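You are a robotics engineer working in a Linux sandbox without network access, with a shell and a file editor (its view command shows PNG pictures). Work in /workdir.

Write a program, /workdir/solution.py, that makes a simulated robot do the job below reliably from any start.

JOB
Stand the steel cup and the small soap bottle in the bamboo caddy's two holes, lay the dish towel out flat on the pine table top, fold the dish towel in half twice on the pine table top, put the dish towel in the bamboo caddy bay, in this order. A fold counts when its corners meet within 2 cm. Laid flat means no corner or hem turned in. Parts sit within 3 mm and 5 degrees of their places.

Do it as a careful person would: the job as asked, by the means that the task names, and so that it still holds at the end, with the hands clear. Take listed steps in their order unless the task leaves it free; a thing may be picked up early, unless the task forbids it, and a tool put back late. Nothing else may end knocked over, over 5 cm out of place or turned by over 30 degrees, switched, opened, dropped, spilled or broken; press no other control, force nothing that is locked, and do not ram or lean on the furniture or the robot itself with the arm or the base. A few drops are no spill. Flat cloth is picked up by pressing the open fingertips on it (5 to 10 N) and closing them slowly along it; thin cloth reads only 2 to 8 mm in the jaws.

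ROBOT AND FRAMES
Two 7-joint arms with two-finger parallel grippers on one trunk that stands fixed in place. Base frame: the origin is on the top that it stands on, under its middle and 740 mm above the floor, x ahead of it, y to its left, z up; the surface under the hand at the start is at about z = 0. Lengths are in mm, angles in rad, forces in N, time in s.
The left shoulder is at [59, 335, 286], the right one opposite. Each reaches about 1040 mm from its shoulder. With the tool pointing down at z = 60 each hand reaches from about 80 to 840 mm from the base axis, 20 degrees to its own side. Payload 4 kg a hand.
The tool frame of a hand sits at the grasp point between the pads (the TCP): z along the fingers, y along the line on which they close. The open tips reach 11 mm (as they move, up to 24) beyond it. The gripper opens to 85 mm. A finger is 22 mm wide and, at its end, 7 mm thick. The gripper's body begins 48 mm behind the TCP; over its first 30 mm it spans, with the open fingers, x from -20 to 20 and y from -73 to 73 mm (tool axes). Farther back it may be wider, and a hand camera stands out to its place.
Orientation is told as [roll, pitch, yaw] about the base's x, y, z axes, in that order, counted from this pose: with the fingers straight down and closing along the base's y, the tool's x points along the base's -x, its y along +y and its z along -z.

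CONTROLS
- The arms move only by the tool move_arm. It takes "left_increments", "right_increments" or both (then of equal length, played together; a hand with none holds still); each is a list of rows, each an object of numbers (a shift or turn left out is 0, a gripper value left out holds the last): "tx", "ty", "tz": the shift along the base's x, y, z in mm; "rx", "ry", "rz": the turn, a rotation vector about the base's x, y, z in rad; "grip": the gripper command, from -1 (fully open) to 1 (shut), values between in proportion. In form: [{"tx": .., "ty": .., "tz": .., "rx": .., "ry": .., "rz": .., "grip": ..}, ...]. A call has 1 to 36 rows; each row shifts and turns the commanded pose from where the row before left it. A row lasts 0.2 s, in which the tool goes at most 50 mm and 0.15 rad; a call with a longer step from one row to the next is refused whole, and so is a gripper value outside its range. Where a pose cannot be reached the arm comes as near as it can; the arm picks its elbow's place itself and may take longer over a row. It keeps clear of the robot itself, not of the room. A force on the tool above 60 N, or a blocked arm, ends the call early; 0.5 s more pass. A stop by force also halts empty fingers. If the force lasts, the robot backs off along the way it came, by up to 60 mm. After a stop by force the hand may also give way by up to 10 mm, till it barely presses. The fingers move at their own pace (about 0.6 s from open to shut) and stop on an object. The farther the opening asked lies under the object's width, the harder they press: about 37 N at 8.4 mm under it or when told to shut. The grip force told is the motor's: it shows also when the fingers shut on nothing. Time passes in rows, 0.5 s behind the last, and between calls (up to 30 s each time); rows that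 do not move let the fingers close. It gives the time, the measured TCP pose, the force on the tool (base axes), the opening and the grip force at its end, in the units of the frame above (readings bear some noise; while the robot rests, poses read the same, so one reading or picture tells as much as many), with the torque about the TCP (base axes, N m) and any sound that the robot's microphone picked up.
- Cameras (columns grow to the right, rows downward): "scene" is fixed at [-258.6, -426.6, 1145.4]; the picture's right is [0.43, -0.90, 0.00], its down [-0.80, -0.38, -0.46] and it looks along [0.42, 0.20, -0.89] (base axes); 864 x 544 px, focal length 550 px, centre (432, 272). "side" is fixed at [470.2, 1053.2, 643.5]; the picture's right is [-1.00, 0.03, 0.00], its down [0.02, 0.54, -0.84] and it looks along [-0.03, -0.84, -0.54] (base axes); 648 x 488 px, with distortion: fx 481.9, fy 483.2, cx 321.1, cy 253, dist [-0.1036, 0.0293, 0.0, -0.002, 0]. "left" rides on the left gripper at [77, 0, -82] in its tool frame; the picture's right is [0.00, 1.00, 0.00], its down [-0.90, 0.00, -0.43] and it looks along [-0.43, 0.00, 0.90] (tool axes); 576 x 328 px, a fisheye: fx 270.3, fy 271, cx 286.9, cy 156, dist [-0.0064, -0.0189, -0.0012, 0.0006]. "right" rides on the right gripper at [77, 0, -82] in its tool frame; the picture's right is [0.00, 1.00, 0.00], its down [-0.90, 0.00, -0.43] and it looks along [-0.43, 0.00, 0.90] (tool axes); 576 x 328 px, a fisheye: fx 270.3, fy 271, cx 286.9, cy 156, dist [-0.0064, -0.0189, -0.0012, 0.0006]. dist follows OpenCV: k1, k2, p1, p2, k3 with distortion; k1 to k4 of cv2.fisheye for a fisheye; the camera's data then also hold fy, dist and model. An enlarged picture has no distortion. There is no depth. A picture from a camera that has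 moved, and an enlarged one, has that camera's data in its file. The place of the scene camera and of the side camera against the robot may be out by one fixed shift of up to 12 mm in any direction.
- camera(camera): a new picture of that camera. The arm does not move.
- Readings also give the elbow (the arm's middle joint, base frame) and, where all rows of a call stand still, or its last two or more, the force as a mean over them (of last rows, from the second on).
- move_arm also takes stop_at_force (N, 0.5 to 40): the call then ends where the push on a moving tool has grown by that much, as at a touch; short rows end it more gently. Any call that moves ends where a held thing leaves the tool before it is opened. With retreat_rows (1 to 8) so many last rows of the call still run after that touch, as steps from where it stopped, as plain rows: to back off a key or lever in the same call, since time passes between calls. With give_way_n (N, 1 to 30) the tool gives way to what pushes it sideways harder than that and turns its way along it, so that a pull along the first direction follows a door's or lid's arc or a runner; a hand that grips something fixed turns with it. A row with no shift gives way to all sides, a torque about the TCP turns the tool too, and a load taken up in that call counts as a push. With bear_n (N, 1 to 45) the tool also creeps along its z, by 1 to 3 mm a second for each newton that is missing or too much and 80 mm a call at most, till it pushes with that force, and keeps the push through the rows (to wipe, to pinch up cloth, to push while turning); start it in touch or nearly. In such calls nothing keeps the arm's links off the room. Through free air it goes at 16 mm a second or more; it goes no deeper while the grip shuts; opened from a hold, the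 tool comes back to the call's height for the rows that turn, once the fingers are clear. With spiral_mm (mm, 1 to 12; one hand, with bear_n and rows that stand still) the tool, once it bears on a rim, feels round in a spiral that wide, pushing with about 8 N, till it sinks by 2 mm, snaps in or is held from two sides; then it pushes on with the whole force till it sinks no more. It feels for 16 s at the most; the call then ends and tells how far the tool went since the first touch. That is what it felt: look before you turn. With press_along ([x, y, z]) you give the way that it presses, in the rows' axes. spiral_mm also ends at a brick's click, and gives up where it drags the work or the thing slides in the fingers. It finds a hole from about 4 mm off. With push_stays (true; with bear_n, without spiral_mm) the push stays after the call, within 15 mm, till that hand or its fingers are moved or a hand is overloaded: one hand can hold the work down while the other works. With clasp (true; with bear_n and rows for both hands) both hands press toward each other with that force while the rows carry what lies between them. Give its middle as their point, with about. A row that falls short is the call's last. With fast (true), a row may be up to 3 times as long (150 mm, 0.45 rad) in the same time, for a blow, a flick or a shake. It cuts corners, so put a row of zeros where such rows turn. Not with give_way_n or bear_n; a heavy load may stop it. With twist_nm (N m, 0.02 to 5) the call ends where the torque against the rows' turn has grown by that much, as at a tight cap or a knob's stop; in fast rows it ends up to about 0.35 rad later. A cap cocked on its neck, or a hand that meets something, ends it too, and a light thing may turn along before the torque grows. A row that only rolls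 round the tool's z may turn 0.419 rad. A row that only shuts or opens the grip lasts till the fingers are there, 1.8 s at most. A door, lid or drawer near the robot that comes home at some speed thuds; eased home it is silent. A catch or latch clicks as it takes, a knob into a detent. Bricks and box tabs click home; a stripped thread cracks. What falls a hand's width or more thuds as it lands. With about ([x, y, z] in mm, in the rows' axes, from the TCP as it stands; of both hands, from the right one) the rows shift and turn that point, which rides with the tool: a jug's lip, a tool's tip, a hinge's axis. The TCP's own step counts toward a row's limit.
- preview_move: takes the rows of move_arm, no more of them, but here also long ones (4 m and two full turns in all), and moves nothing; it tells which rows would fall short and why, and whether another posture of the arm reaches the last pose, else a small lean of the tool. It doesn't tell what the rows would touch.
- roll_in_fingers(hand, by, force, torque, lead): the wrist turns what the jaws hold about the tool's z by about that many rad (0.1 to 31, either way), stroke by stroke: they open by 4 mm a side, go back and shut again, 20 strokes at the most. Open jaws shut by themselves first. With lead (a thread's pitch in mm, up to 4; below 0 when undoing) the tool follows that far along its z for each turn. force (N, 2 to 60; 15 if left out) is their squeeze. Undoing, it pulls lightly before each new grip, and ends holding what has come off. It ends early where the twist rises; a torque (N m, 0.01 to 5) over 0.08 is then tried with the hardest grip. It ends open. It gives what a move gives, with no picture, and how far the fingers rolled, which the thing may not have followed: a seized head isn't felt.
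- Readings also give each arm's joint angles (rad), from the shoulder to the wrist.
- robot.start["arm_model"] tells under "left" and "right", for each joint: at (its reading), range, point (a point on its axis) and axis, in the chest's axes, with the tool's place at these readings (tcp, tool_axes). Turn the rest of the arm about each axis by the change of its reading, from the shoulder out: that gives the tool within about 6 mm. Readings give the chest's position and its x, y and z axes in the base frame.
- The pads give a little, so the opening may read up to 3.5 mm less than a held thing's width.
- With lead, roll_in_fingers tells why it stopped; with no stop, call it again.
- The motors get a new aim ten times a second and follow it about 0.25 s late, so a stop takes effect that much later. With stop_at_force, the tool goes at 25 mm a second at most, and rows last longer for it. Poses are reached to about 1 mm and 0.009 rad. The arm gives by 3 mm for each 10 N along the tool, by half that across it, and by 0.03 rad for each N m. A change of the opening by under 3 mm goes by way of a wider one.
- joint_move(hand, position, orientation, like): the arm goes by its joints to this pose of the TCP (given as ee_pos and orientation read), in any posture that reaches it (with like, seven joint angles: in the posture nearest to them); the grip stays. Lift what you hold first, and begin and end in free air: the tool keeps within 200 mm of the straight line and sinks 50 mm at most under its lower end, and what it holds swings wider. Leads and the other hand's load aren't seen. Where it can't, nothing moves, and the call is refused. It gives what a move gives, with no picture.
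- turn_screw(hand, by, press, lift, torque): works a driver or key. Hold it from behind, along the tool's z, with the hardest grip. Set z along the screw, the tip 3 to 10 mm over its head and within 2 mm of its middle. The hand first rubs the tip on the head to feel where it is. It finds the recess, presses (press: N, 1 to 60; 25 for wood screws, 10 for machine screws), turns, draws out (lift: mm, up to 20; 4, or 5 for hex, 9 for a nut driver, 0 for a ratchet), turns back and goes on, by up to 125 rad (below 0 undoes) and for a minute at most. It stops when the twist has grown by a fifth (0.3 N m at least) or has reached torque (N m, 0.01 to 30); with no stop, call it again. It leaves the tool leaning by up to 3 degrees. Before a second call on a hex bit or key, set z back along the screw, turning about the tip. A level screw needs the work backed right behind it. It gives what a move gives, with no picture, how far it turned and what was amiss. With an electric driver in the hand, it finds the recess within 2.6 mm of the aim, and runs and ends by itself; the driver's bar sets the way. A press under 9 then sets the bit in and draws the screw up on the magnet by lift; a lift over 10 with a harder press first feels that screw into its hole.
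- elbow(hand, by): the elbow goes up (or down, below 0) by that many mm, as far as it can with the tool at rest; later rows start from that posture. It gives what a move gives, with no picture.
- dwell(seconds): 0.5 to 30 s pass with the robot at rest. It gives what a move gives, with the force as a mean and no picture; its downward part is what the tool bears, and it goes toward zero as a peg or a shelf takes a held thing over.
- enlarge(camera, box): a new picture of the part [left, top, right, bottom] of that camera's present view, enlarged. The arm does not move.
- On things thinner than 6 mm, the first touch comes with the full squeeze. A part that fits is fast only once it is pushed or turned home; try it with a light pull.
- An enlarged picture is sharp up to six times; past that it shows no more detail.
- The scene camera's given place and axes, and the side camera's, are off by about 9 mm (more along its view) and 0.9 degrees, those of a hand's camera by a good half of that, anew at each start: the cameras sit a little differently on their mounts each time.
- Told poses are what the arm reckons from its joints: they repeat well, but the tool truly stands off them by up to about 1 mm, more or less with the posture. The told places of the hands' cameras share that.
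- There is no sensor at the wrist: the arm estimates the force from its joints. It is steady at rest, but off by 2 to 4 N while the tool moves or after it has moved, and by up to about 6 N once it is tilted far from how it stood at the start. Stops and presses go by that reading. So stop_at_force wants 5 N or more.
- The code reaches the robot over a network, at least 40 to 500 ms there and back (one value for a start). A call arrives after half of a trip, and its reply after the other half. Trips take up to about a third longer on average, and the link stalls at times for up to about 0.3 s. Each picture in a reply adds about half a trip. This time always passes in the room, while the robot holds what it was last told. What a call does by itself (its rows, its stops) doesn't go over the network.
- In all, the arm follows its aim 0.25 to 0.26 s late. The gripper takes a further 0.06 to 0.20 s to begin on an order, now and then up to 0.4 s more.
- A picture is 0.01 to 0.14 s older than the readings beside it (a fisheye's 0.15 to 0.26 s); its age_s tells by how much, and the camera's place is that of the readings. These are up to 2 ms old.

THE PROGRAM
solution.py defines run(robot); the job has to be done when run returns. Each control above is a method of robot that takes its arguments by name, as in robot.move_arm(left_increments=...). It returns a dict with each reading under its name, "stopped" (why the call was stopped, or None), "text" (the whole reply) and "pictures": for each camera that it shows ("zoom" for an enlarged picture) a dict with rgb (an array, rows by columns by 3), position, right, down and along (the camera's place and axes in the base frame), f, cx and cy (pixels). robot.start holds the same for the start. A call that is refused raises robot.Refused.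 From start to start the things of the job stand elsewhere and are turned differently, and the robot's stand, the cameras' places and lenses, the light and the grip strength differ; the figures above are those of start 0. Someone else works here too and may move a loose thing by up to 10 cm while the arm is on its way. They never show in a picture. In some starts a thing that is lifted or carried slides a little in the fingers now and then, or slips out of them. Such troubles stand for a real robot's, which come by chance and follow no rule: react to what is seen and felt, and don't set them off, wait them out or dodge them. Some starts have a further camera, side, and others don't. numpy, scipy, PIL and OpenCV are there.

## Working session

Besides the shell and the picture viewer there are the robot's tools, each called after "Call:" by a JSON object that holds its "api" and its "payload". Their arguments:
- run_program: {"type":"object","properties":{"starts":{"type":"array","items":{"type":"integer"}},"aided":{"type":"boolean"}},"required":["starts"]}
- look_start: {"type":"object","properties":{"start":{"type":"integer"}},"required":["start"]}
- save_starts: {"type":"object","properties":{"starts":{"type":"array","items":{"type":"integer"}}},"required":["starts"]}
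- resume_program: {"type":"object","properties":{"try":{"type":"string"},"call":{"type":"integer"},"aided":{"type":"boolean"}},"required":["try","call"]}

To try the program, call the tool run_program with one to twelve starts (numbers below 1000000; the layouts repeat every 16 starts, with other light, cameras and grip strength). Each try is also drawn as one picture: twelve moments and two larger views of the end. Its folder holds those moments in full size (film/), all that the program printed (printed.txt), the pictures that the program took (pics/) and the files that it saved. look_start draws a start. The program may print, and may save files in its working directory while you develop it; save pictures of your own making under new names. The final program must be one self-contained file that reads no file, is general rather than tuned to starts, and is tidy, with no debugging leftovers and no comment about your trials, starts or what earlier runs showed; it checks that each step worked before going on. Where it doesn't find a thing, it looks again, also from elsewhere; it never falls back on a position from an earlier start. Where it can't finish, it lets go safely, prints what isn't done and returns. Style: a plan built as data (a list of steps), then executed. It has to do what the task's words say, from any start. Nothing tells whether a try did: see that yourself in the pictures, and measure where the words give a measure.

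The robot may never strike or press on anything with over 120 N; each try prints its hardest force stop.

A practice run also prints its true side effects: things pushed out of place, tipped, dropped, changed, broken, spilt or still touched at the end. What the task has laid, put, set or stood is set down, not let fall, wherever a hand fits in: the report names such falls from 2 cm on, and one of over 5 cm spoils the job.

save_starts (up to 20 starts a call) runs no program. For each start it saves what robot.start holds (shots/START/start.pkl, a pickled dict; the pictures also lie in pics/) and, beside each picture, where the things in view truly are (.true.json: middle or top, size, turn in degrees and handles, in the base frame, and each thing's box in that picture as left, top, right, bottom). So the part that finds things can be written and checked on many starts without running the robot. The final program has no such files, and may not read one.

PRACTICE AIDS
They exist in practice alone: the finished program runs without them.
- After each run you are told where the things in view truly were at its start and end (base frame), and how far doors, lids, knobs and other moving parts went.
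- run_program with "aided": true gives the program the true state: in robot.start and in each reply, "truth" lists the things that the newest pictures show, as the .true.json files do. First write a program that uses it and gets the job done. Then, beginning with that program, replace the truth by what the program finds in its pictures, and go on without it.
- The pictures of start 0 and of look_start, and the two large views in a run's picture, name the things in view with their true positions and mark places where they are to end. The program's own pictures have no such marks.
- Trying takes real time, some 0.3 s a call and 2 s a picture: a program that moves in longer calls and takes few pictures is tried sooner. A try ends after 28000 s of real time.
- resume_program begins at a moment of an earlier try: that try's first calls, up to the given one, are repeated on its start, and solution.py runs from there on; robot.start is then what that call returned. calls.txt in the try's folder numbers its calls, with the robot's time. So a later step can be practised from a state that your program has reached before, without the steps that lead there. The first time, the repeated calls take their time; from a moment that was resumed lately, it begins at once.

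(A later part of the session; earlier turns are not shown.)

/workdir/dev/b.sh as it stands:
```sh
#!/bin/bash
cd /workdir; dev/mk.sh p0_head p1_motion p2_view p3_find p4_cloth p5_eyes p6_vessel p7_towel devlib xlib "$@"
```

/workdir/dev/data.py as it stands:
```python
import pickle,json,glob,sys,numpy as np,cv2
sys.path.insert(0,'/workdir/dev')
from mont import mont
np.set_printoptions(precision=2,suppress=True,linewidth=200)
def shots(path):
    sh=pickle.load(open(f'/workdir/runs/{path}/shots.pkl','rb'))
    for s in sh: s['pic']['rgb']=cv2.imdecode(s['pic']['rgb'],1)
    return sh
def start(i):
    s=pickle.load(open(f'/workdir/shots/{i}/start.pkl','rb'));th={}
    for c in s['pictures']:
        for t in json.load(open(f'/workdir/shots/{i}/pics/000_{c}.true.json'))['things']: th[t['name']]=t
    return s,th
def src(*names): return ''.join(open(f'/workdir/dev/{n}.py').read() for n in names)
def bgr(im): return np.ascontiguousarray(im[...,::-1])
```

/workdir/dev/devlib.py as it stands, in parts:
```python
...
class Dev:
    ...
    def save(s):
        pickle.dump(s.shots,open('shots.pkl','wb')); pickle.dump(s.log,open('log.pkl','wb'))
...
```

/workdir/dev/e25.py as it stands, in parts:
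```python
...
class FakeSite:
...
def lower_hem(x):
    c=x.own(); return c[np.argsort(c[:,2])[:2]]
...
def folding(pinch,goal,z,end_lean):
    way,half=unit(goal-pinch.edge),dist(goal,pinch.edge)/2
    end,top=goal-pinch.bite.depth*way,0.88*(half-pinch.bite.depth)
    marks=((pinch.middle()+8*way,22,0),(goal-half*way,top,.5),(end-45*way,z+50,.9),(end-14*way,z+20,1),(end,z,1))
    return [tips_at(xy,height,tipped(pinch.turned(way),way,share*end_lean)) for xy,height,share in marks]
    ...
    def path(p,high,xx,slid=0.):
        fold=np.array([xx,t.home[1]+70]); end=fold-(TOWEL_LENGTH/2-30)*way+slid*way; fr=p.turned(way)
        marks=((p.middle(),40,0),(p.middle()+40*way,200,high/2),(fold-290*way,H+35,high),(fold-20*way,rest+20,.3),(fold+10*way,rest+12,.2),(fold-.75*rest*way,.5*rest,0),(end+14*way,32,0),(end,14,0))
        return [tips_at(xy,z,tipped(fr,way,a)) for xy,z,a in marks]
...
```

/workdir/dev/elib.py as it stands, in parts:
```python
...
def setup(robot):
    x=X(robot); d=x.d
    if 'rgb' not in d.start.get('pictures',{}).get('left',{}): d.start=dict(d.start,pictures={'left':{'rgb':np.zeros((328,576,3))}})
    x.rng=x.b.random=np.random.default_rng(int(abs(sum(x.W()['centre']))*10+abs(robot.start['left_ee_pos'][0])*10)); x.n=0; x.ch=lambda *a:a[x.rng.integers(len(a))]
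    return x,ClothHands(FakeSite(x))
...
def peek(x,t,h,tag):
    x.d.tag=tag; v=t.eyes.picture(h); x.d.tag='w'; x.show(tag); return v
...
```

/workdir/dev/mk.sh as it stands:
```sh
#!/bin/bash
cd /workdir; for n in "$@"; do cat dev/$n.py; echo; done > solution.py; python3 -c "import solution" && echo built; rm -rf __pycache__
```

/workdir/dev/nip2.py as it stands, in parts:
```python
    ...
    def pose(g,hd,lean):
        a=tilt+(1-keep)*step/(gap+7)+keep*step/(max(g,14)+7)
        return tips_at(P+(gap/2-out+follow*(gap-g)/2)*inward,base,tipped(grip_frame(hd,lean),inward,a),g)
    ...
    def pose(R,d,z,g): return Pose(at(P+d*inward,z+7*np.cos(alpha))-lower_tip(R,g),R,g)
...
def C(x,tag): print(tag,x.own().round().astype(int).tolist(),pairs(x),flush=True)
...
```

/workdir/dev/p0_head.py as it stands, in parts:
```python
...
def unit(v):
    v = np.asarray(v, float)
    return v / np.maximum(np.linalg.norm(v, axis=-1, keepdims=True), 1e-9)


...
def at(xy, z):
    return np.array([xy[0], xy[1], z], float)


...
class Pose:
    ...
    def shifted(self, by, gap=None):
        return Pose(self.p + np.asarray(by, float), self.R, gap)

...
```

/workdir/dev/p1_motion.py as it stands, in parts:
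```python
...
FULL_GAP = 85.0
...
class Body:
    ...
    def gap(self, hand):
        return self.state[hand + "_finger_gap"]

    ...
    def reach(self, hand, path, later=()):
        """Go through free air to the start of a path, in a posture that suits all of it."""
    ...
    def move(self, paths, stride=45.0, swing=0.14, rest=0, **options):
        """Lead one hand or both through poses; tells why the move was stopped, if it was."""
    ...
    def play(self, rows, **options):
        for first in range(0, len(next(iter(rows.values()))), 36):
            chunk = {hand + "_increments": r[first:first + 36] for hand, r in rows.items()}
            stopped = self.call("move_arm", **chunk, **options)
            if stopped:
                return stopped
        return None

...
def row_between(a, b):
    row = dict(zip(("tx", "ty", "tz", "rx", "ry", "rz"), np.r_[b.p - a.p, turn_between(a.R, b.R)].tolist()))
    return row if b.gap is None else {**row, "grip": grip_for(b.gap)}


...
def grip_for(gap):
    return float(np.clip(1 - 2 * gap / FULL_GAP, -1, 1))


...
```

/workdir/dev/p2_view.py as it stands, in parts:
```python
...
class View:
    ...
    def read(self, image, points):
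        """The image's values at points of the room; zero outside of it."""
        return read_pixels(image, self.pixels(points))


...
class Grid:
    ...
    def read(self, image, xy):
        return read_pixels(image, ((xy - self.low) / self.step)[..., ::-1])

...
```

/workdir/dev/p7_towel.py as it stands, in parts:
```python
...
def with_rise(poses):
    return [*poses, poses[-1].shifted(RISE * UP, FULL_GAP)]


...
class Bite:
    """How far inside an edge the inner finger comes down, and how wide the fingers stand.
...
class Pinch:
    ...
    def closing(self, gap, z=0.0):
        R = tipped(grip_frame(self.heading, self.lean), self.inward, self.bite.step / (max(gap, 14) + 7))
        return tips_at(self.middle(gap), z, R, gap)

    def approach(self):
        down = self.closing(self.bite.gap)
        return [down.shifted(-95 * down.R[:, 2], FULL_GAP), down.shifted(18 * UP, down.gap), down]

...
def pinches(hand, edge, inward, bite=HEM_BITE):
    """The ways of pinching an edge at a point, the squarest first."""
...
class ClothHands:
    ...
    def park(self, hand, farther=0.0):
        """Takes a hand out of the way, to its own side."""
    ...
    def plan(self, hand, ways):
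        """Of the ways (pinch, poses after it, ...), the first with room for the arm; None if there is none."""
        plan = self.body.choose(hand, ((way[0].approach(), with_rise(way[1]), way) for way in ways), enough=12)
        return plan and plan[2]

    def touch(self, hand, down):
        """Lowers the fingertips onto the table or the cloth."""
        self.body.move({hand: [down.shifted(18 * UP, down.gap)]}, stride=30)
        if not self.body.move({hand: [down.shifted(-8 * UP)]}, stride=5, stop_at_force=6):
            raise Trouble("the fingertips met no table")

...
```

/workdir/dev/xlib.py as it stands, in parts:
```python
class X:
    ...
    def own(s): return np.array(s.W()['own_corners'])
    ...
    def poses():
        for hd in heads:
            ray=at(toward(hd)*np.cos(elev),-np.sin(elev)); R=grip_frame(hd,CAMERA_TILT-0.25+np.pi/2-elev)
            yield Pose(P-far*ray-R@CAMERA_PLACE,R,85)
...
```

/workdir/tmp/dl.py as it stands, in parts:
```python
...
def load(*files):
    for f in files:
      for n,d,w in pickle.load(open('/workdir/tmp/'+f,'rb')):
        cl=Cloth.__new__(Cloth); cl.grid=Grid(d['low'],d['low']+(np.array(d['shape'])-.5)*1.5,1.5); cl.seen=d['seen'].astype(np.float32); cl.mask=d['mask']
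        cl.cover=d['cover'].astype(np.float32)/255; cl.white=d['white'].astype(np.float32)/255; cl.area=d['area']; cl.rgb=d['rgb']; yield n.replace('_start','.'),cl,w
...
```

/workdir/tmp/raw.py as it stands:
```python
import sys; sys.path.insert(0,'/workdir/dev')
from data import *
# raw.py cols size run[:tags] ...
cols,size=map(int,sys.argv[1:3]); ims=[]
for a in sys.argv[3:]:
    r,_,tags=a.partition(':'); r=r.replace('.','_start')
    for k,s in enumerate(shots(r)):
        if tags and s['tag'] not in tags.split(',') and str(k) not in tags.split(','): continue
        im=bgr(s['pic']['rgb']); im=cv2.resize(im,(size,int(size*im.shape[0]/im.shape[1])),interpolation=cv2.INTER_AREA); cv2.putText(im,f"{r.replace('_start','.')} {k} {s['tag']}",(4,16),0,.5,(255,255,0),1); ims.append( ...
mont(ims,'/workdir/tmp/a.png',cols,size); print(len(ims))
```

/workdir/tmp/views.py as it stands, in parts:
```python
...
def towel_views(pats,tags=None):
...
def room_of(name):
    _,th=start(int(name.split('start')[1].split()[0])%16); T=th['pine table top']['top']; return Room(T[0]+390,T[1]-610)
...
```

View /workdir/tmp/a.png

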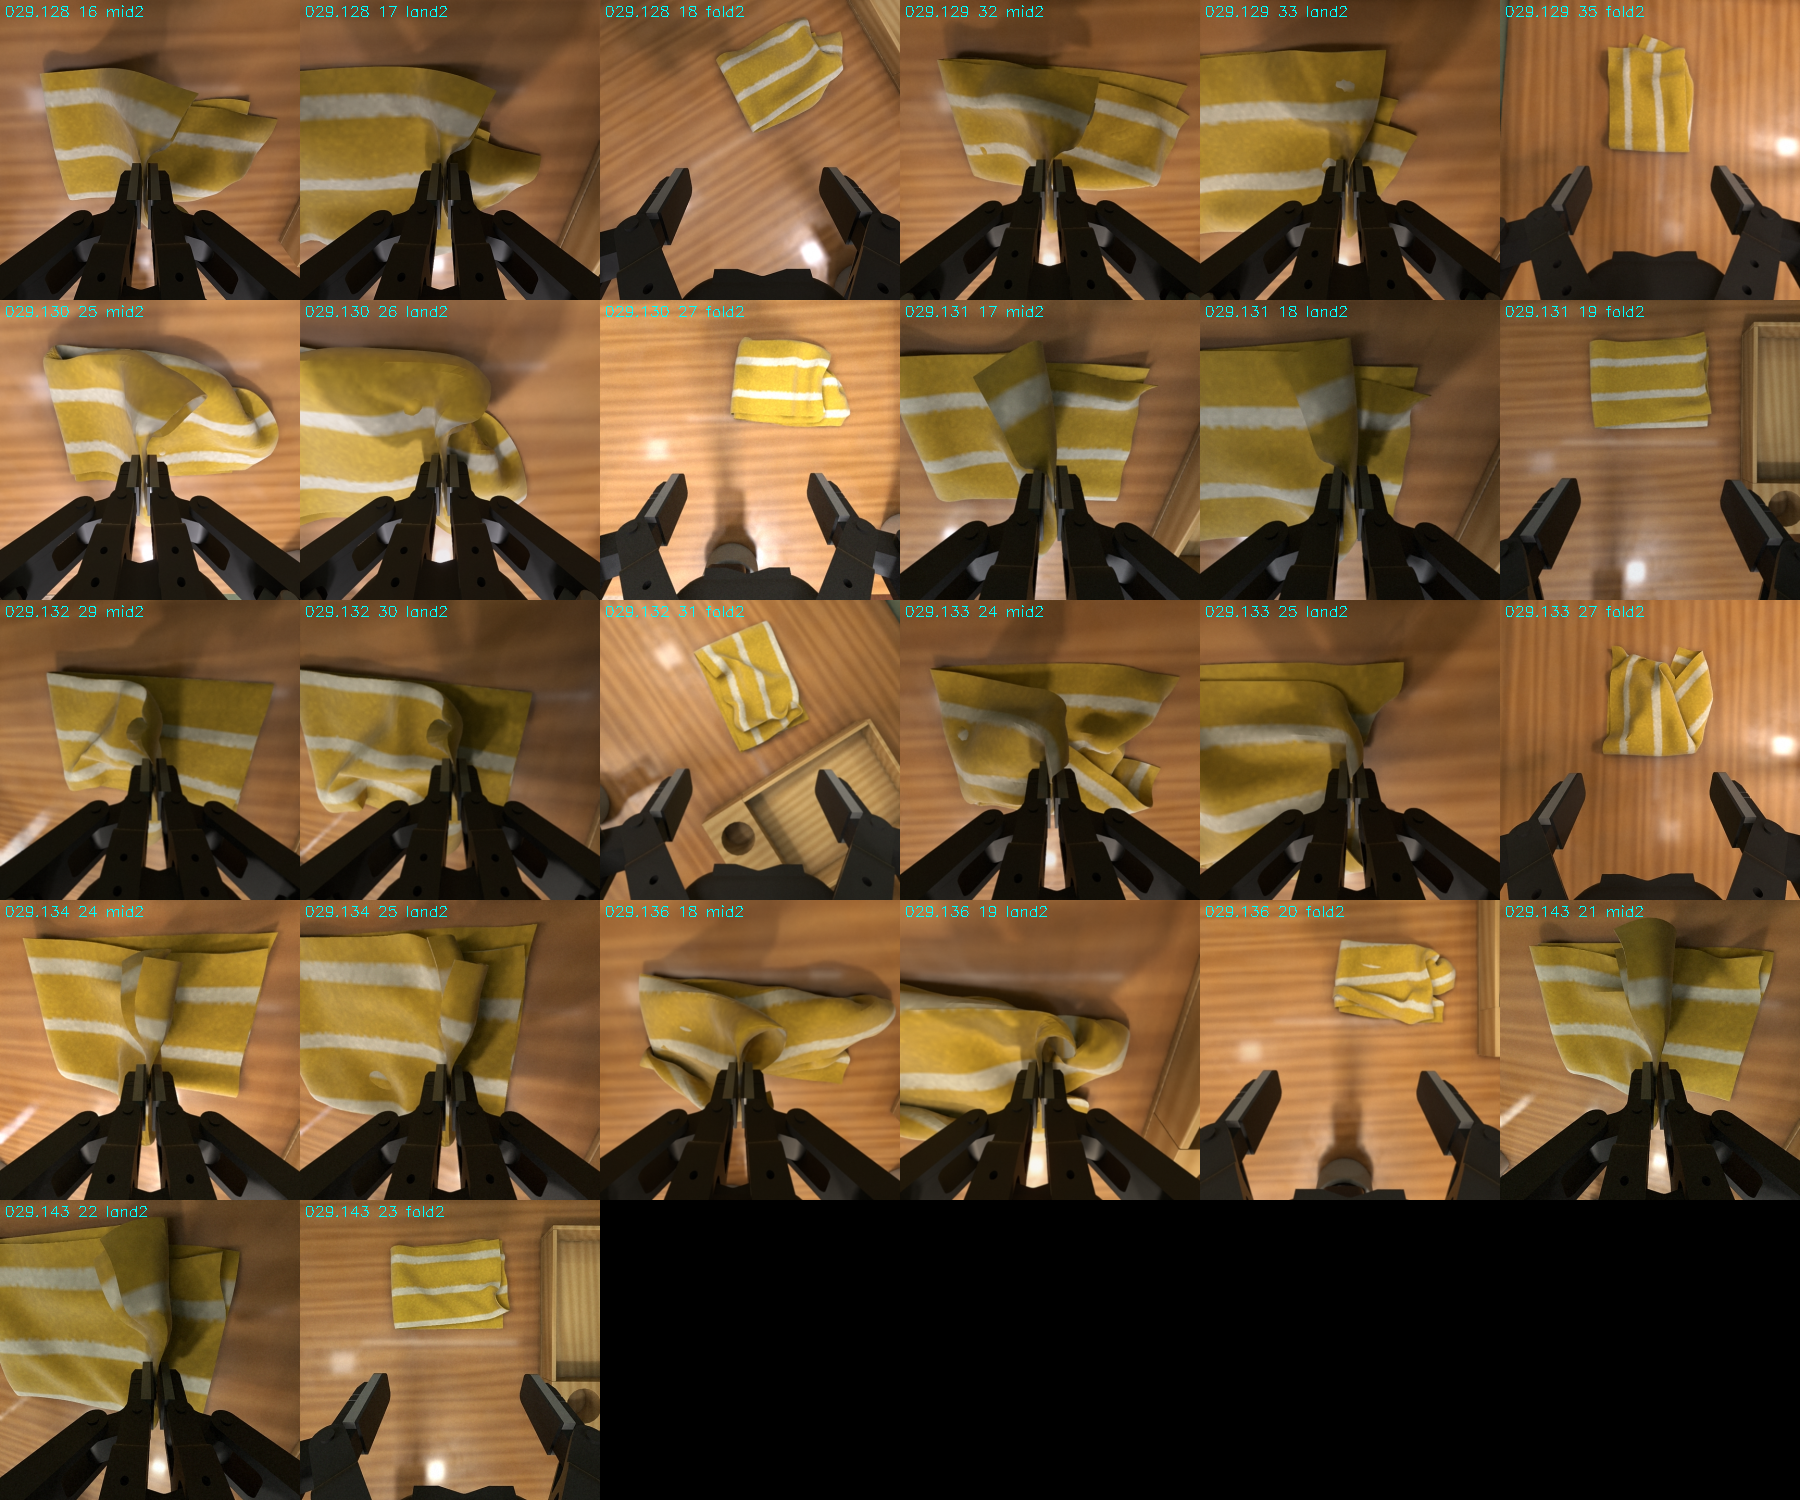

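```bash
cd /workdir; for s in 131 132 134 143; do grep -B3 -E '^mid2' runs/029_start$s/notes.txt | head -2 | tr '\n' ' '; echo; done; grep -E 'take|gap' runs/034_start131/notes.txt
cat > dev/e28.py <<'EOF'
def soft_close(t,p,end,F=7,n=10):
    b=t.body; poses=[p.closing(g) for g in np.linspace(p.bite.gap,end,n)]
    b.play({p.hand:[{'tx':0.}]+[{**row_between(a,c),'tz':0.} for a,c in zip(poses,poses[1:])]},bear_n=F,press_along=[0,0,-1])
    g0=b.gap(p.hand); b.play({p.hand:[{'tz':6.},{'tz':6.},{'tx':0.}]}); print('gap',g0,b.gap(p.hand),'force',b.state[p.hand+'_finger_force'])
def keep(poses): return [Pose(p.p,p.R,None) for p in poses]
def fold2_t(x,t,bite,end,F=7,leans=(-.6,-.3,0.),inset=73,sweep=False):
    b=x.b; c=x.own()[:,:2]; z=8; h='left'; r=c[np.argsort(c[:,1])]; hem=np.array([1.,0])
    a=np.array([r[:2,0].max()-inset,r[:2,1].min()]); g=np.array([r[2:,0].max()-inset,r[2:,1].max()]); way=unit(g-a)
    def ps():
        for lean,p in product(leans,pinches(h,a,way,bite)): yield p,folding(p,g,z+6,lean),lean
    t.park('right',130); plan=t.plan(h,ps())
    p,_,lean=plan; before=r[2:,1].mean(); b.reach(h,p.approach(),with_rise(plan[1])); t.touch(h,p.approach()[-1]); soft_close(t,p,end,F)
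    b.move({h:keep(folding(p,g,z+6,lean)[:1])},rest=1); peek(x,t,h,'grip')
    b.move({h:keep(folding(p,g,z+6,lean)[1:3])},stride=16,rest=2); peek(x,t,h,'mid2'); slid=lower_hem(x)[:,1].mean()-before; print('slid',round(slid),'lean',lean,'gap',b.gap(h))
    b.move({h:keep(folding(p,g+[0,slid],z+6,lean)[3:])},stride=14,rest=1); peek(x,t,h,'land2')
    b.play({h:[{'grip':grip_for(k)} for k in (15,25,40,50)]}); b.move({h:[b.pose(h).shifted(at(30*way,25)),b.pose(h).shifted(at(35*way,110),FULL_GAP)]},stride=20,rest=1)
    peek(x,t,h,'free'); C(x,'fold2')
def run(robot):
    x,t=setup(robot); b=x.b
    try: fold2_t(x,t,Bite(42,50,3,1),7)
    finally: x.d.save()
EOF
dev/b.sh elib e25 nip2 e28
```

```text
   box [433. 152.] PAIRS 15 16 ALL 419 take left [476. 232.] 0.0 0 [0. 0.] 
   box [424. 149.] PAIRS 5 7 ALL 418 take left [433. 326.] -0.1 0 [0. 0.] 
   box [432. 149.] PAIRS 24 12 ALL 413 take left [491. 229.] -0.0 0 [-1. -1.] 
   box [426. 152.] PAIRS 9 20 ALL 408 take left [465. 232.] 0.0 0 [ 1. -4.] 
take left [ 490. -187.] 0.0 0 [0. 2.]
gap [2.8]
built
```

Call:
{"api": "resume_program", "payload": {"try": "029_start131", "call": 80, "aided": true}}

```text
start 131: the program crashed; ended at 207 s after 11 calls; force stops 0; side effects: none; picture: runs/035_start131/film.png
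truly, at the start (base frame, mm): steel brush cup middle [450.0, -506.0, 43.0], turned 35.0 degrees; small soap bottle middle [264.0, -549.0, 59.0], turned -79.0 degrees; dish towel middle [429.0, 356.0, 21.0], its own corners [[301.0, 362.0, 6.0], [411.0, 359.0, 1.0], [559.0, 358.0, 4.0], [456.0, 241.0, 1.0]], 23% lying open; pine table top top [348.0, -25.0, 0.0], turned -90.0 degrees; bamboo caddy bay top [444.0, -345.0, 6.0], turned -90.0 degrees; bamboo caddy middle [408.0, -345.0, 20.0], turned -90.0 degrees
truly, at the end (base frame, mm): steel brush cup middle [450.0, -506.0, 43.0], turned 35.0 degrees; small soap bottle middle [264.0, -549.0, 59.0], turned -79.0 degrees; dish towel middle [485.0, 31.0, 4.0], its own corners [[550.0, 234.0, 2.0], [542.0, 222.0, 4.0], [526.0, -12.0, 4.0], [549.0, -178.0, 3.0]], 48% lying open; pine table top top [348.0, -25.0, 0.0], turned -90.0 degrees; bamboo caddy bay top [444.0, -345.0, 6.0], turned -90.0 degrees; bamboo caddy middle [408.0, -345.0, 20.0], turned -90.0 degrees
gap 7.3 5.9 force 0.0
Traceback (most recent call last):
  File "solution.py", line 2075, in run
    try: fold2_t(x,t,Bite(42,50,3,1),7)
         ~~~~~~~^^^^^^^^^^^^^^^^^^^^^^^
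  File "solution.py", line 2069, in fold2_t
    b.move({h:keep(folding(p,g,z+6,lean)[1:3])},stride=16,rest=2); peek(x,t,h,'mid2'); slid=lower_hem(x)[:,1].mean()-before; print('slid',round(slid),'lean',lean,'gap',b.gap(h))
    ~~~~~~^^^^^^^^^^^^^^^^^^^^^^^^^^^^^^^^^^^^^^^^^^^^^^^^^^^^^^^
  File "solution.py", line 460, in move
    raise Trouble(stopped)
<run_path>.Trouble: stopped in row 8 (left hand): the held thing left the tool; the commanded pose is now the measured one
```

```bash
cd /workdir; python3 tmp/raw.py 4 400 035.131
```

```text
1
```

View /workdir/tmp/a.png

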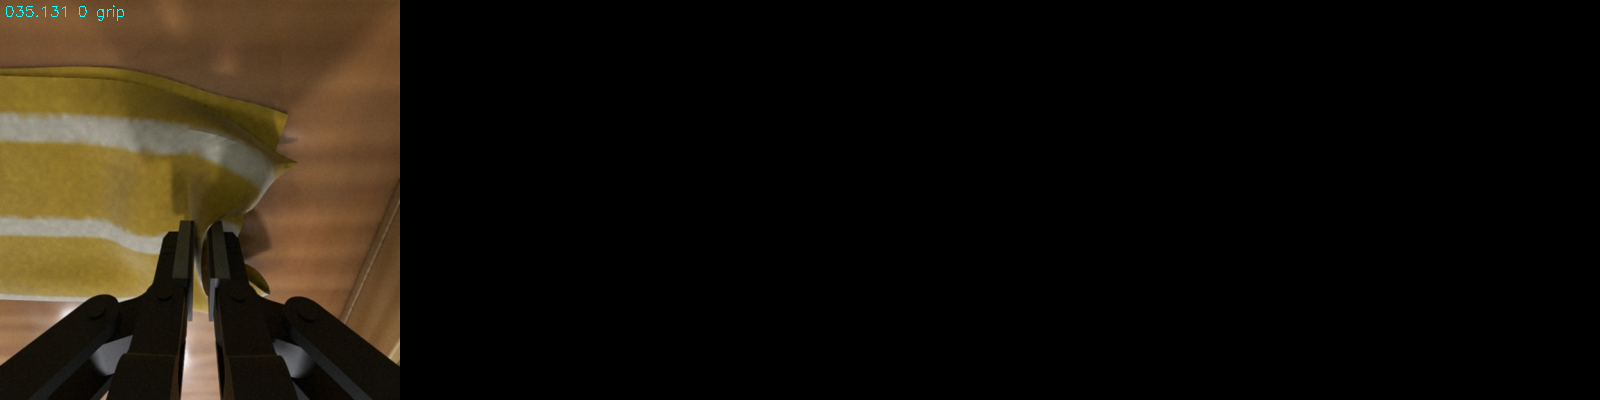

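```bash
cd /workdir; for s in 131 132 134 143; do grep -B2 -A1 -E '^mid2' runs/029_start$s/notes.txt | tr '\n' ' '; echo; done; python3 - <<'EOF'
import pickle,numpy as np
for r in ('029_start131','029_start132','029_start134','029_start143','034_start131','035_start131'):
    L=pickle.load(open(f'/workdir/runs/{r}/log.pkl','rb'))
    for i,l in enumerate(L):
        if l['kw'].get('bear_n') and 'right_increments' not in l['kw'] and len(l['kw']['left_increments'])==10:
            f=lambda s:(s['left_ee_pos'],s['left_finger_gap'],s['left_finger_force'],s['left_wrist_force'][2])
            last=(i,f(L[i-1]['state']),f(l['state']),f(L[i+1]['state']))
    print(r,*last)
EOF
```

```text
take left [476. 232.] 0.0 0 [0. 0.] gap [7.3] mid2 207 544 -62 62|551 -61 72|545 -181 18|557 -174 13 o 0.28 top 94 s 12 132 15 123 slid 2 lean 0.0 
take left [433. 326.] -0.1 0 [0. 0.] gap [3.6] mid2 429 322 16 74|330 4 65|308 -77 1|311 -72 6 o 0.27 top 88 s 17 106 8 112 slid 4 lean -0.3 
take left [491. 229.] -0.0 0 [-1. -1.] gap [3.8] mid2 330 561 -103 82|559 -77 47|576 -176 7|567 -171 12 o 0.28 top 93 s 44 108 11 98 slid 11 lean -0.3 
take left [465. 232.] 0.0 0 [ 1. -4.] gap [3.6] mid2 325 559 -77 70|550 -70 57|553 -171 1|550 -160 19 o 0.26 top 90 s 17 116 21 98 slid 12 lean -0.3 
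029_start131 85 ([476.1, 216.5, 22.2], 50.4, 0.1, 1.7) ([478.5, 196.5, 25.1], 7.7, 5.3, 8.6) ([476.8, 194.1, 32.9], 7.3, 5.0, -0.9)
029_start132 175 ([431.6, 308.7, 22.2], 50.4, 0.0, 2.6) ([431.1, 287.9, 25.5], 7.2, 5.3, 8.1) ([429.6, 286.5, 34.8], 3.6, 23.9, -0.7)
029_start134 135 ([490.7, 212.9, 22.3], 47.9, 0.8, 2.3) ([492.0, 207.2, 25.2], 5.9, 5.4, 7.0) ([490.5, 206.8, 33.7], 3.8, 41.4, -0.4)
029_start143 133 ([466.6, 213.0, 22.2], 48.0, 0.2, 2.7) ([467.8, 208.4, 25.4], 4.0, 39.7, 7.5) ([466.0, 207.8, 33.4], 3.6, 39.7, -2.7)
034_start131 9 ([489.8, -169.0, 22.2], 50.4, 0.1, 0.7) ([491.3, -147.6, 25.1], 5.6, 3.1, 7.2) ([490.6, -146.0, 31.2], 2.8, 20.8, -1.0)
035_start131 6 ([484.7, -168.4, 22.2], 50.4, 0.0, 2.3) ([485.5, -151.0, 25.2], 7.3, 1.9, 7.8) ([484.9, -148.1, 31.0], 5.9, 0.0, -0.3)
```

```bash
cd /workdir; sed -i 's/try: fold2_t(x,t,Bite(42,50,3,1),7)/try: fold2_t(x,t,Bite(53,61,3,1),0,inset=65)/' dev/e28.py; dev/b.sh elib e25 nip2 e28
```

```text
built
```

Call:
{"api": "resume_program", "payload": {"try": "029_start131", "call": 80, "aided": true}}

```text
start 131: the program ran to its end; ended at 221 s after 17 calls; force stops 0; side effects: none; picture: runs/036_start131/film.png
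truly, at the start (base frame, mm): steel brush cup middle [450.0, -506.0, 43.0], turned 35.0 degrees; small soap bottle middle [264.0, -549.0, 59.0], turned -79.0 degrees; dish towel middle [429.0, 356.0, 21.0], its own corners [[301.0, 362.0, 6.0], [411.0, 359.0, 1.0], [559.0, 358.0, 4.0], [456.0, 241.0, 1.0]], 23% lying open; pine table top top [348.0, -25.0, 0.0], turned -90.0 degrees; bamboo caddy bay top [444.0, -345.0, 6.0], turned -90.0 degrees; bamboo caddy middle [408.0, -345.0, 20.0], turned -90.0 degrees
truly, at the end (base frame, mm): steel brush cup middle [450.0, -506.0, 43.0], turned 35.0 degrees; small soap bottle middle [264.0, -549.0, 59.0], turned -79.0 degrees; dish towel middle [484.0, 128.0, 5.0], its own corners [[549.0, 235.0, 1.0], [556.0, 223.0, 1.0], [540.0, 238.0, 6.0], [550.0, 214.0, 6.0]], 26% lying open; pine table top top [348.0, -25.0, 0.0], turned -90.0 degrees; bamboo caddy bay top [444.0, -345.0, 6.0], turned -90.0 degrees; bamboo caddy middle [408.0, -345.0, 20.0], turned -90.0 degrees
gap 5.6 5.2 force 13.6
slid -4 lean -0.6 gap 4.9
fold2 [[549, 235, 1], [556, 223, 1], [540, 238, 6], [550, 214, 6]] PAIRS 14 26 ALL 26
```

```bash
cd /workdir; sed -i 's/try: fold2_t(x,t,Bite(53,61,3,1),0,inset=65)/try: fold2_t(x,t,Bite(70,78,3,1),0,inset=65)/' dev/e28.py; dev/b.sh elib e25 nip2 e28
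```

```text
built
```

Call:
{"api": "resume_program", "payload": {"try": "029_start131", "call": 80, "aided": true}}

```text
start 131: the program ran to its end; ended at 217 s after 18 calls; force stops 0; side effects: none; picture: runs/037_start131/film.png
truly, at the start (base frame, mm): steel brush cup middle [450.0, -506.0, 43.0], turned 35.0 degrees; small soap bottle middle [264.0, -549.0, 59.0], turned -79.0 degrees; dish towel middle [429.0, 356.0, 21.0], its own corners [[301.0, 362.0, 6.0], [411.0, 359.0, 1.0], [559.0, 358.0, 4.0], [456.0, 241.0, 1.0]], 23% lying open; pine table top top [348.0, -25.0, 0.0], turned -90.0 degrees; bamboo caddy bay top [444.0, -345.0, 6.0], turned -90.0 degrees; bamboo caddy middle [408.0, -345.0, 20.0], turned -90.0 degrees
truly, at the end (base frame, mm): steel brush cup middle [450.0, -506.0, 43.0], turned 35.0 degrees; small soap bottle middle [264.0, -549.0, 59.0], turned -79.0 degrees; dish towel middle [485.0, 122.0, 7.0], its own corners [[550.0, 231.0, 3.0], [555.0, 220.0, 1.0], [543.0, 162.0, 37.0], [551.0, 157.0, 35.0]], 27% lying open; pine table top top [348.0, -25.0, 0.0], turned -90.0 degrees; bamboo caddy bay top [444.0, -345.0, 6.0], turned -90.0 degrees; bamboo caddy middle [408.0, -345.0, 20.0], turned -90.0 degrees
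gap 5.6 4.9 force 21.3
slid -4 lean -0.6 gap 4.5
fold2 [[550, 231, 3], [555, 220, 1], [543, 162, 37], [551, 157, 35]] PAIRS 12 10 ALL 81
```

```bash
cd /workdir; python3 tmp/raw.py 4 400 036.131 037.131
```

```text
8
```

View /workdir/tmp/a.png

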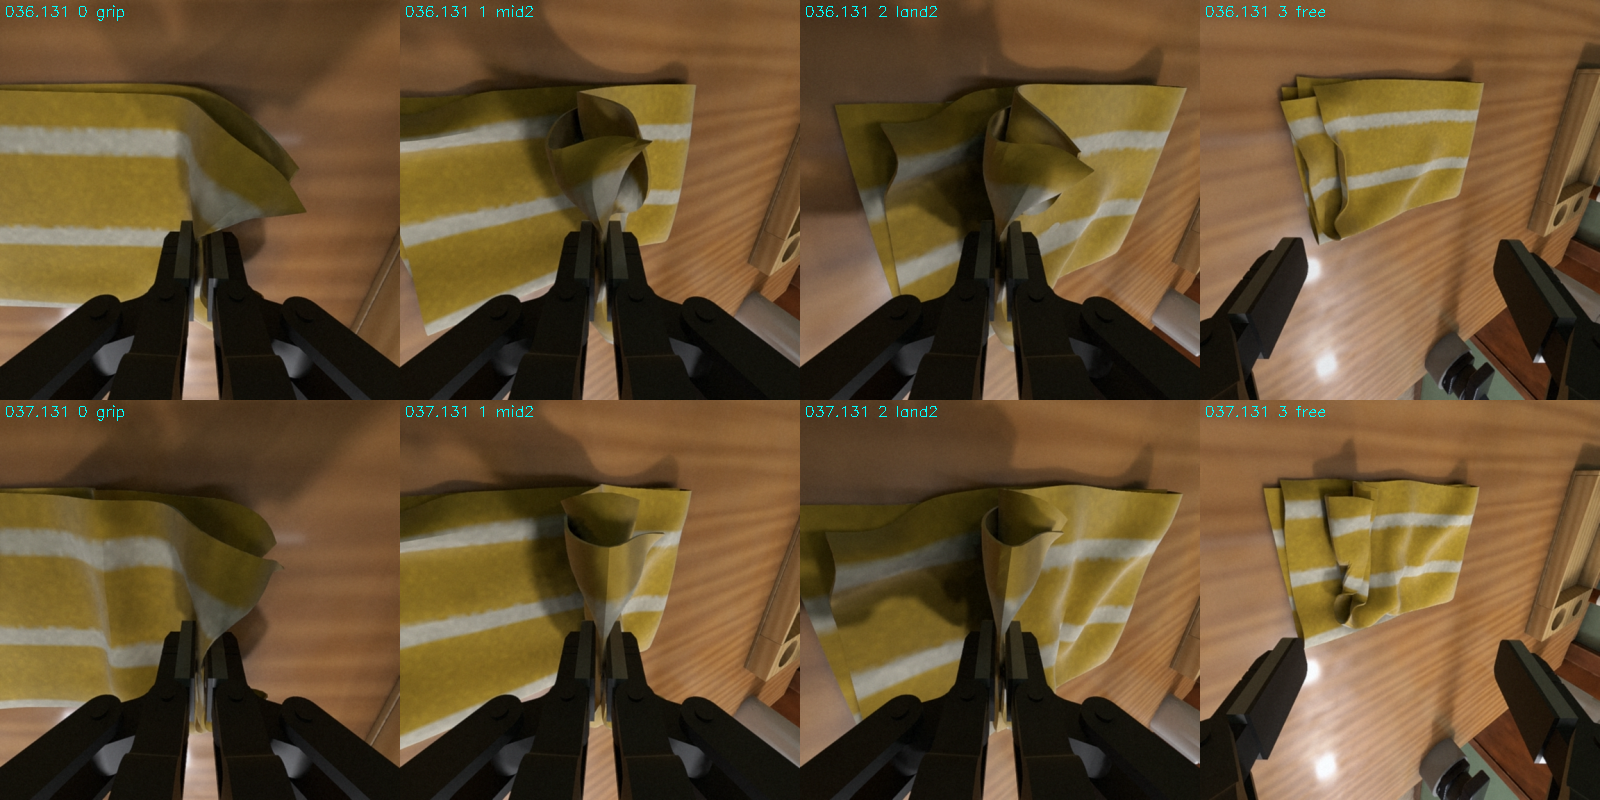

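```bash
cd /workdir; cat dev/data.py; cat tmp/fl.py; cat tmp/ov.py; cat tmp/n.sh; awk '/def spread/,/^class /' dev/p7_v3.py | head -60
```

```text
import pickle,json,glob,sys,numpy as np,cv2
sys.path.insert(0,'/workdir/dev')
from mont import mont
np.set_printoptions(precision=2,suppress=True,linewidth=200)
def shots(path):
    sh=pickle.load(open(f'/workdir/runs/{path}/shots.pkl','rb'))
    for s in sh: s['pic']['rgb']=cv2.imdecode(s['pic']['rgb'],1)
    return sh
def start(i):
    s=pickle.load(open(f'/workdir/shots/{i}/start.pkl','rb'));th={}
    for c in s['pictures']:
        for t in json.load(open(f'/workdir/shots/{i}/pics/000_{c}.true.json'))['things']: th[t['name']]=t
    return s,th
def src(*names): return ''.join(open(f'/workdir/dev/{n}.py').read() for n in names)
def bgr(im): return np.ascontiguousarray(im[...,::-1])
exec(open('/workdir/tmp/views.py').read())
rows=[]
for n,v,w in towel_views(sys.argv[1:]):
    if w['lies_open']<.85 or v.position[2]<300: continue
    cl=Cloth([v],room_of(n))
    if cl.area<500 or len(cl.cut_off())>=4: continue
    c=np.array(w['own_corners']); T=[[cl.squared(k) for k in s] for s in cl.tips()]
    P=np.array([[k.p for k,_ in s] for s in T]); out=[]
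    for s in T:
        for k,b in s:
            i=np.argmin(np.linalg.norm(c[:,:2]-k.p,axis=1)); d=c[i,:2]-k.p; out.append(f'c{i} b{b:4.1f} s{k.score:.2f} i{k.inset:2.0f} d({d@k.long:3.0f},{d@k.short:3.0f},z{c[i,2]:2.0f})')
    print(n.replace('_start','.').ljust(10),w['lies_open'],f"A{cl.area/TOWEL_LENGTH/TOWEL_WIDTH:.3f} L",np.linalg.norm(P[:,0]-P[:,1],axis=1).round(),'W',np.linalg.norm(P[0]-P[1],axis=1).round(),' | '.join(sorted(out)))
exec(open('/workdir/tmp/views.py').read())
# ov.py cols size half run[:tags] : rectified survey pictures round the true centre, with true corners
cols,size,half=map(int,sys.argv[1:4]); ims=[]
for a in sys.argv[4:]:
    r,_,tags=a.partition(':'); r=r.replace('.','_start'); sh=shots(r); vs={int(n.split()[1]):(v,w) for n,v,w in towel_views([r])}
    last=None
    for k,s in enumerate(sh):
        t=s['tag']; ok=(t in tags.split(',') or str(k) in tags.split(',') or t.replace('spread','s') in tags.split(',')) if tags else t[:4] in('spre','fold','stow')
        if not ok or k not in vs: continue
        v,w=vs[k]; c=np.array(w['own_corners']); mid=(np.minimum(c[:,:2].min(0),w['centre'][:2])+np.maximum(c[:,:2].max(0),w['centre'][:2]))/2 if w['lies_open']>.4 else np.array(w['centre'][:2]); G=Grid(mid-half,mid+half,2*half/size)
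        acc=np.zeros(G.xy.shape[:2]+(3,),np.float32); wt=np.zeros(G.xy.shape[:2]+(1,),np.float32)
        for j in range(k,k-3,-1):
            if j not in vs or np.abs(np.array(vs[j][1]['own_corners'])-c).max()>2 or vs[j][0].position[2]<250: break
            u=vs[j][0]; f=(u.read(u.free(),G.level(2))[...,None]>.99)*(wt==0); acc+=f*u.read(u.rgb,G.level(2)); wt+=f
        if not wt.any(): acc=v.read(v.rgb,G.level(2))
        im=np.clip(bgr(acc[::-1,::-1])*1.2,0,255).astype(np.uint8)[:size,:size].copy()
        P=lambda p:tuple((size-1-(np.asarray(p)[:2]-G.low)/G.step)[::-1].round().astype(int).tolist())
        for i,p in enumerate(c): cv2.circle(im,P(p),2,(255,0,0),-1); cv2.putText(im,str(i),P(p[:2]+[4,-4]),0,.5,(255,0,0),1)
        cv2.putText(im,f"{r.replace('_start','.')} {k} {t} {w['lies_open']}",(4,14),0,.45,(255,255,0),1); ims.append(im)
mont(ims,'/workdir/tmp/a.png',cols,size); print(len(ims))
#!/bin/bash
# brief notes: n.sh run starts...
r=$1; shift; for s in "$@"; do echo "## $s"; grep -v -E '^(gap|   A|taut|hang)' runs/${r}_start$s/notes.txt | sed -E 's/^== ([a-z0-9]+) call ([0-9]+) [0-9]+ .* o ([0-9.]+) .*/\n\1@\2 \3/; s/^take (.)[a-z]+ \[[^]]*\] /\1 /; s/spread/s/' | tr '\n' '~' | sed 's/~~/\n/g; s/~/; /g' | tr -s ' '; echo; done
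    def spread(self):
        hands, laid, strokes = self.hands, False, 0
        for _ in range(V['rounds']):
            cloth = hands.survey()
            share, sides = cloth.area / (TOWEL_LENGTH * TOWEL_WIDTH), cloth.sides()
            wrong = faults(sides)
            watch("spread", cloth, sides, wrong)
            if laid and share > 0.95 and not wrong:
                return
            try:
                if laid and share > 0.8 and strokes:
                    strokes -= 1
                    for corner in wrong:
                        inward = unit(corner.long + 2 * corner.short)
                        hands.stroke(corner.p + 62 * inward + 6 * corner.long, corner.p - 30 * inward + 6 * corner.long)
                    continue
                if share > 0.8:
                    hems = sides[::-1] if laid else sides
                else:
                    hems = [ends for _, ends in sorted(cloth.hems() if share > 0.32 else [], key=self.liking)[:-4:-1]]
                laid = False
                for ends in hems:
                    if self.lay(ends):
                        laid, strokes = True, 1 + any(turns_over(*pair) for pair in zip(HANDS, ends))
                        break
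                else:
                    self.pull(cloth)
            except Trouble as trouble:
                note("TROUBLE", trouble)
                hands.let_go()
        raise Trouble("the towel does not lie flat")

    def liking(self, hem):
        """The merit of a hem for laying the towel out; some chance in it keeps a vain try from being repeated."""
        merit, ends = hem
        return merit - 0.4 * sum(turns_over(*pair) for pair in zip(HANDS, ends)) + 0.5 * self.body.random.random()

    def pull(self, cloth):
        """Draws a tip at the side of a heap across the table, which opens the heap."""
        hands, middle, home, outline = self.hands, cloth.middle(), self.hands.home, cloth.outline()
        side = "right" if middle[1] > home[1] + 60 else "left"
        way = unit(home + [160, 380 if side == "left" else -200] - middle)
        goal = middle + min(V['pull'], (middle[1] - home[1] + 200) / abs(way[1]) if side == "right" else np.inf) * way
        length = unit(np.subtract(*max(combinations(outline[::12], 2), key=lambda ends: dist(*ends))))
        aside = unit(2 * np.copysign(1, across(length) @ way) * across(length) + way)
        tips = sorted(cloth.tips(), key=lambda tip: -tip.p @ aside - 60 * tip.score)
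        holds = [(hem_point(cloth, tip), tip.short) for tip in tips if (tip.p - middle) @ aside > 15]
        holds.insert(min(len(holds), 1), (outline[np.argmax(outline @ aside)], -aside))
        holds.append((outline[np.argmax(outline @ way)], -way))

        def plans(hand, hold):
            for pinch in pinches(hand, *hold):
                frame = pinch.turned(pinch.inward - way)
                yield pinch, [pinch.closing(0, 40), tips_at((pinch.middle() + goal) / 2, V['pullz'], frame),
                              tips_at(goal - 40 * way, 40, frame), tips_at(goal, 8, frame)]

        for hold, hand in product(holds, (side, other_hand(side))):
            hands.park(other_hand(hand), 170 * (side == "right"))
            plan = hands.plan(hand, plans(hand, hold))
            if plan:
```

```bash
cd /workdir; cat tmp/views.py; cat > tmp/fv.py <<'EOF'
exec(open('/workdir/tmp/views.py').read())
import os
out=[]
for r in sorted(glob.glob('/workdir/runs/02[5-9]_start*')):
    r=os.path.basename(r)
    if not os.path.exists(f'/workdir/runs/{r}/shots.pkl'): continue
    sh=shots(r); vs={int(n.split()[1]):(n,v,w) for n,v,w in towel_views([r])}
    for k,(n,v,w) in vs.items():
        if not sh[k]['tag'].startswith(('spread','ironed','fold','stow')): continue
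        c=np.array(w['own_corners']); views=[v]
        for j in range(k-1,k-4,-1):
            if j not in vs or np.abs(np.array(vs[j][2]['own_corners'])-c).max()>1.5 or vs[j][1].position[2]<250: break
            views.append(vs[j][1])
        out.append((n,sh[k]['tag'],w,room_of(n),[(u.rgb.astype(np.uint8),{a:b for a,b in u.__dict__.items() if a!='rgb'}) for u in views]))
pickle.dump(out,open('/workdir/tmp/sv.pkl','wb')); print(len(out))
EOF
cd tmp; time python3 fv.py; ls -la sv.pkl
```

```text
import sys,time,os; sys.path.insert(0,'/workdir/dev')
from data import *
exec(src('p0_head','p1_motion','p2_view','p3_find'))
def towel_views(pats,tags=None):
    out=[]
    cache=pickle.load(open('/workdir/tmp/mo.pkl','rb')) if os.path.exists('/workdir/tmp/mo.pkl') else {}
    for pat in pats:
      for r in sorted(glob.glob('/workdir/runs/'+pat)):
        r=r.split('/')[-1]
        if not os.path.exists(f'/workdir/runs/{r}/shots.pkl'): continue
        for k,s in enumerate(shots(r)):
            if s['cam'] in('scene','side') or s['kind']!='enlarge' or (tags and s['tag'] not in tags): continue
            w=[t for t in s['truth'] or [] if t['name']=='dish towel']
            if not w: continue
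            gap=s['state'][s['cam']+'_finger_gap']; key=(r.split('start')[1],s['cam'])
            if cache.get(key) is None and gap>80: cache[key]=mount_offset(View(s['pic'],gap=gap))
            out.append((f'{r} {k}',View(s['pic'],cache.get(key),gap),w[0]))
    pickle.dump(cache,open('/workdir/tmp/mo.pkl','wb'))
    return out
exec(src('p4_cloth'))
def room_of(name):
    _,th=start(int(name.split('start')[1].split()[0])%16); T=th['pine table top']['top']; return Room(T[0]+390,T[1]-610)
def draw(name,v,w,cl,cs,half=200,size=440):
    c=cl.middle(); G=Grid(c-half,c+half,2*half/size); im=np.clip(bgr(v.read(v.rgb,G.level(2))[::-1,::-1])*1.25,0,255).astype(np.uint8)
    P=lambda p:tuple((size-1-(np.asarray(p)[:2]-G.low)/G.step)[::-1].round().astype(int).tolist())
    cv2.polylines(im,[np.array([P(p) for p in cl.outline()])],True,(255,255,255),1)
    for k,p in enumerate(w['own_corners']): cv2.circle(im,P(p),3,(0,255,0),-1); cv2.putText(im,str(k),P(np.array(p[:2])+[4,-4]),0,.5,(0,255,0),1)
    for k in cs:
        cv2.line(im,P(k.p),P(k.p+40*k.long),(0,0,255),1); cv2.line(im,P(k.p),P(k.p+k.inset*k.short),(255,0,0),2); cv2.putText(im,f'{k.score:.2f}',P(k.p-20*(k.long+k.short)+[0,12]),0,.5,(255,255,0),2)
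    cv2.putText(im,name,(4,16),0,.5,(255,255,0),1); return im
209
-rw-r--r-- 1 agent agent 261997335 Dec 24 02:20 sv.pkl
real	0m16.723s
user	0m15.641s
sys	0m1.388s
```

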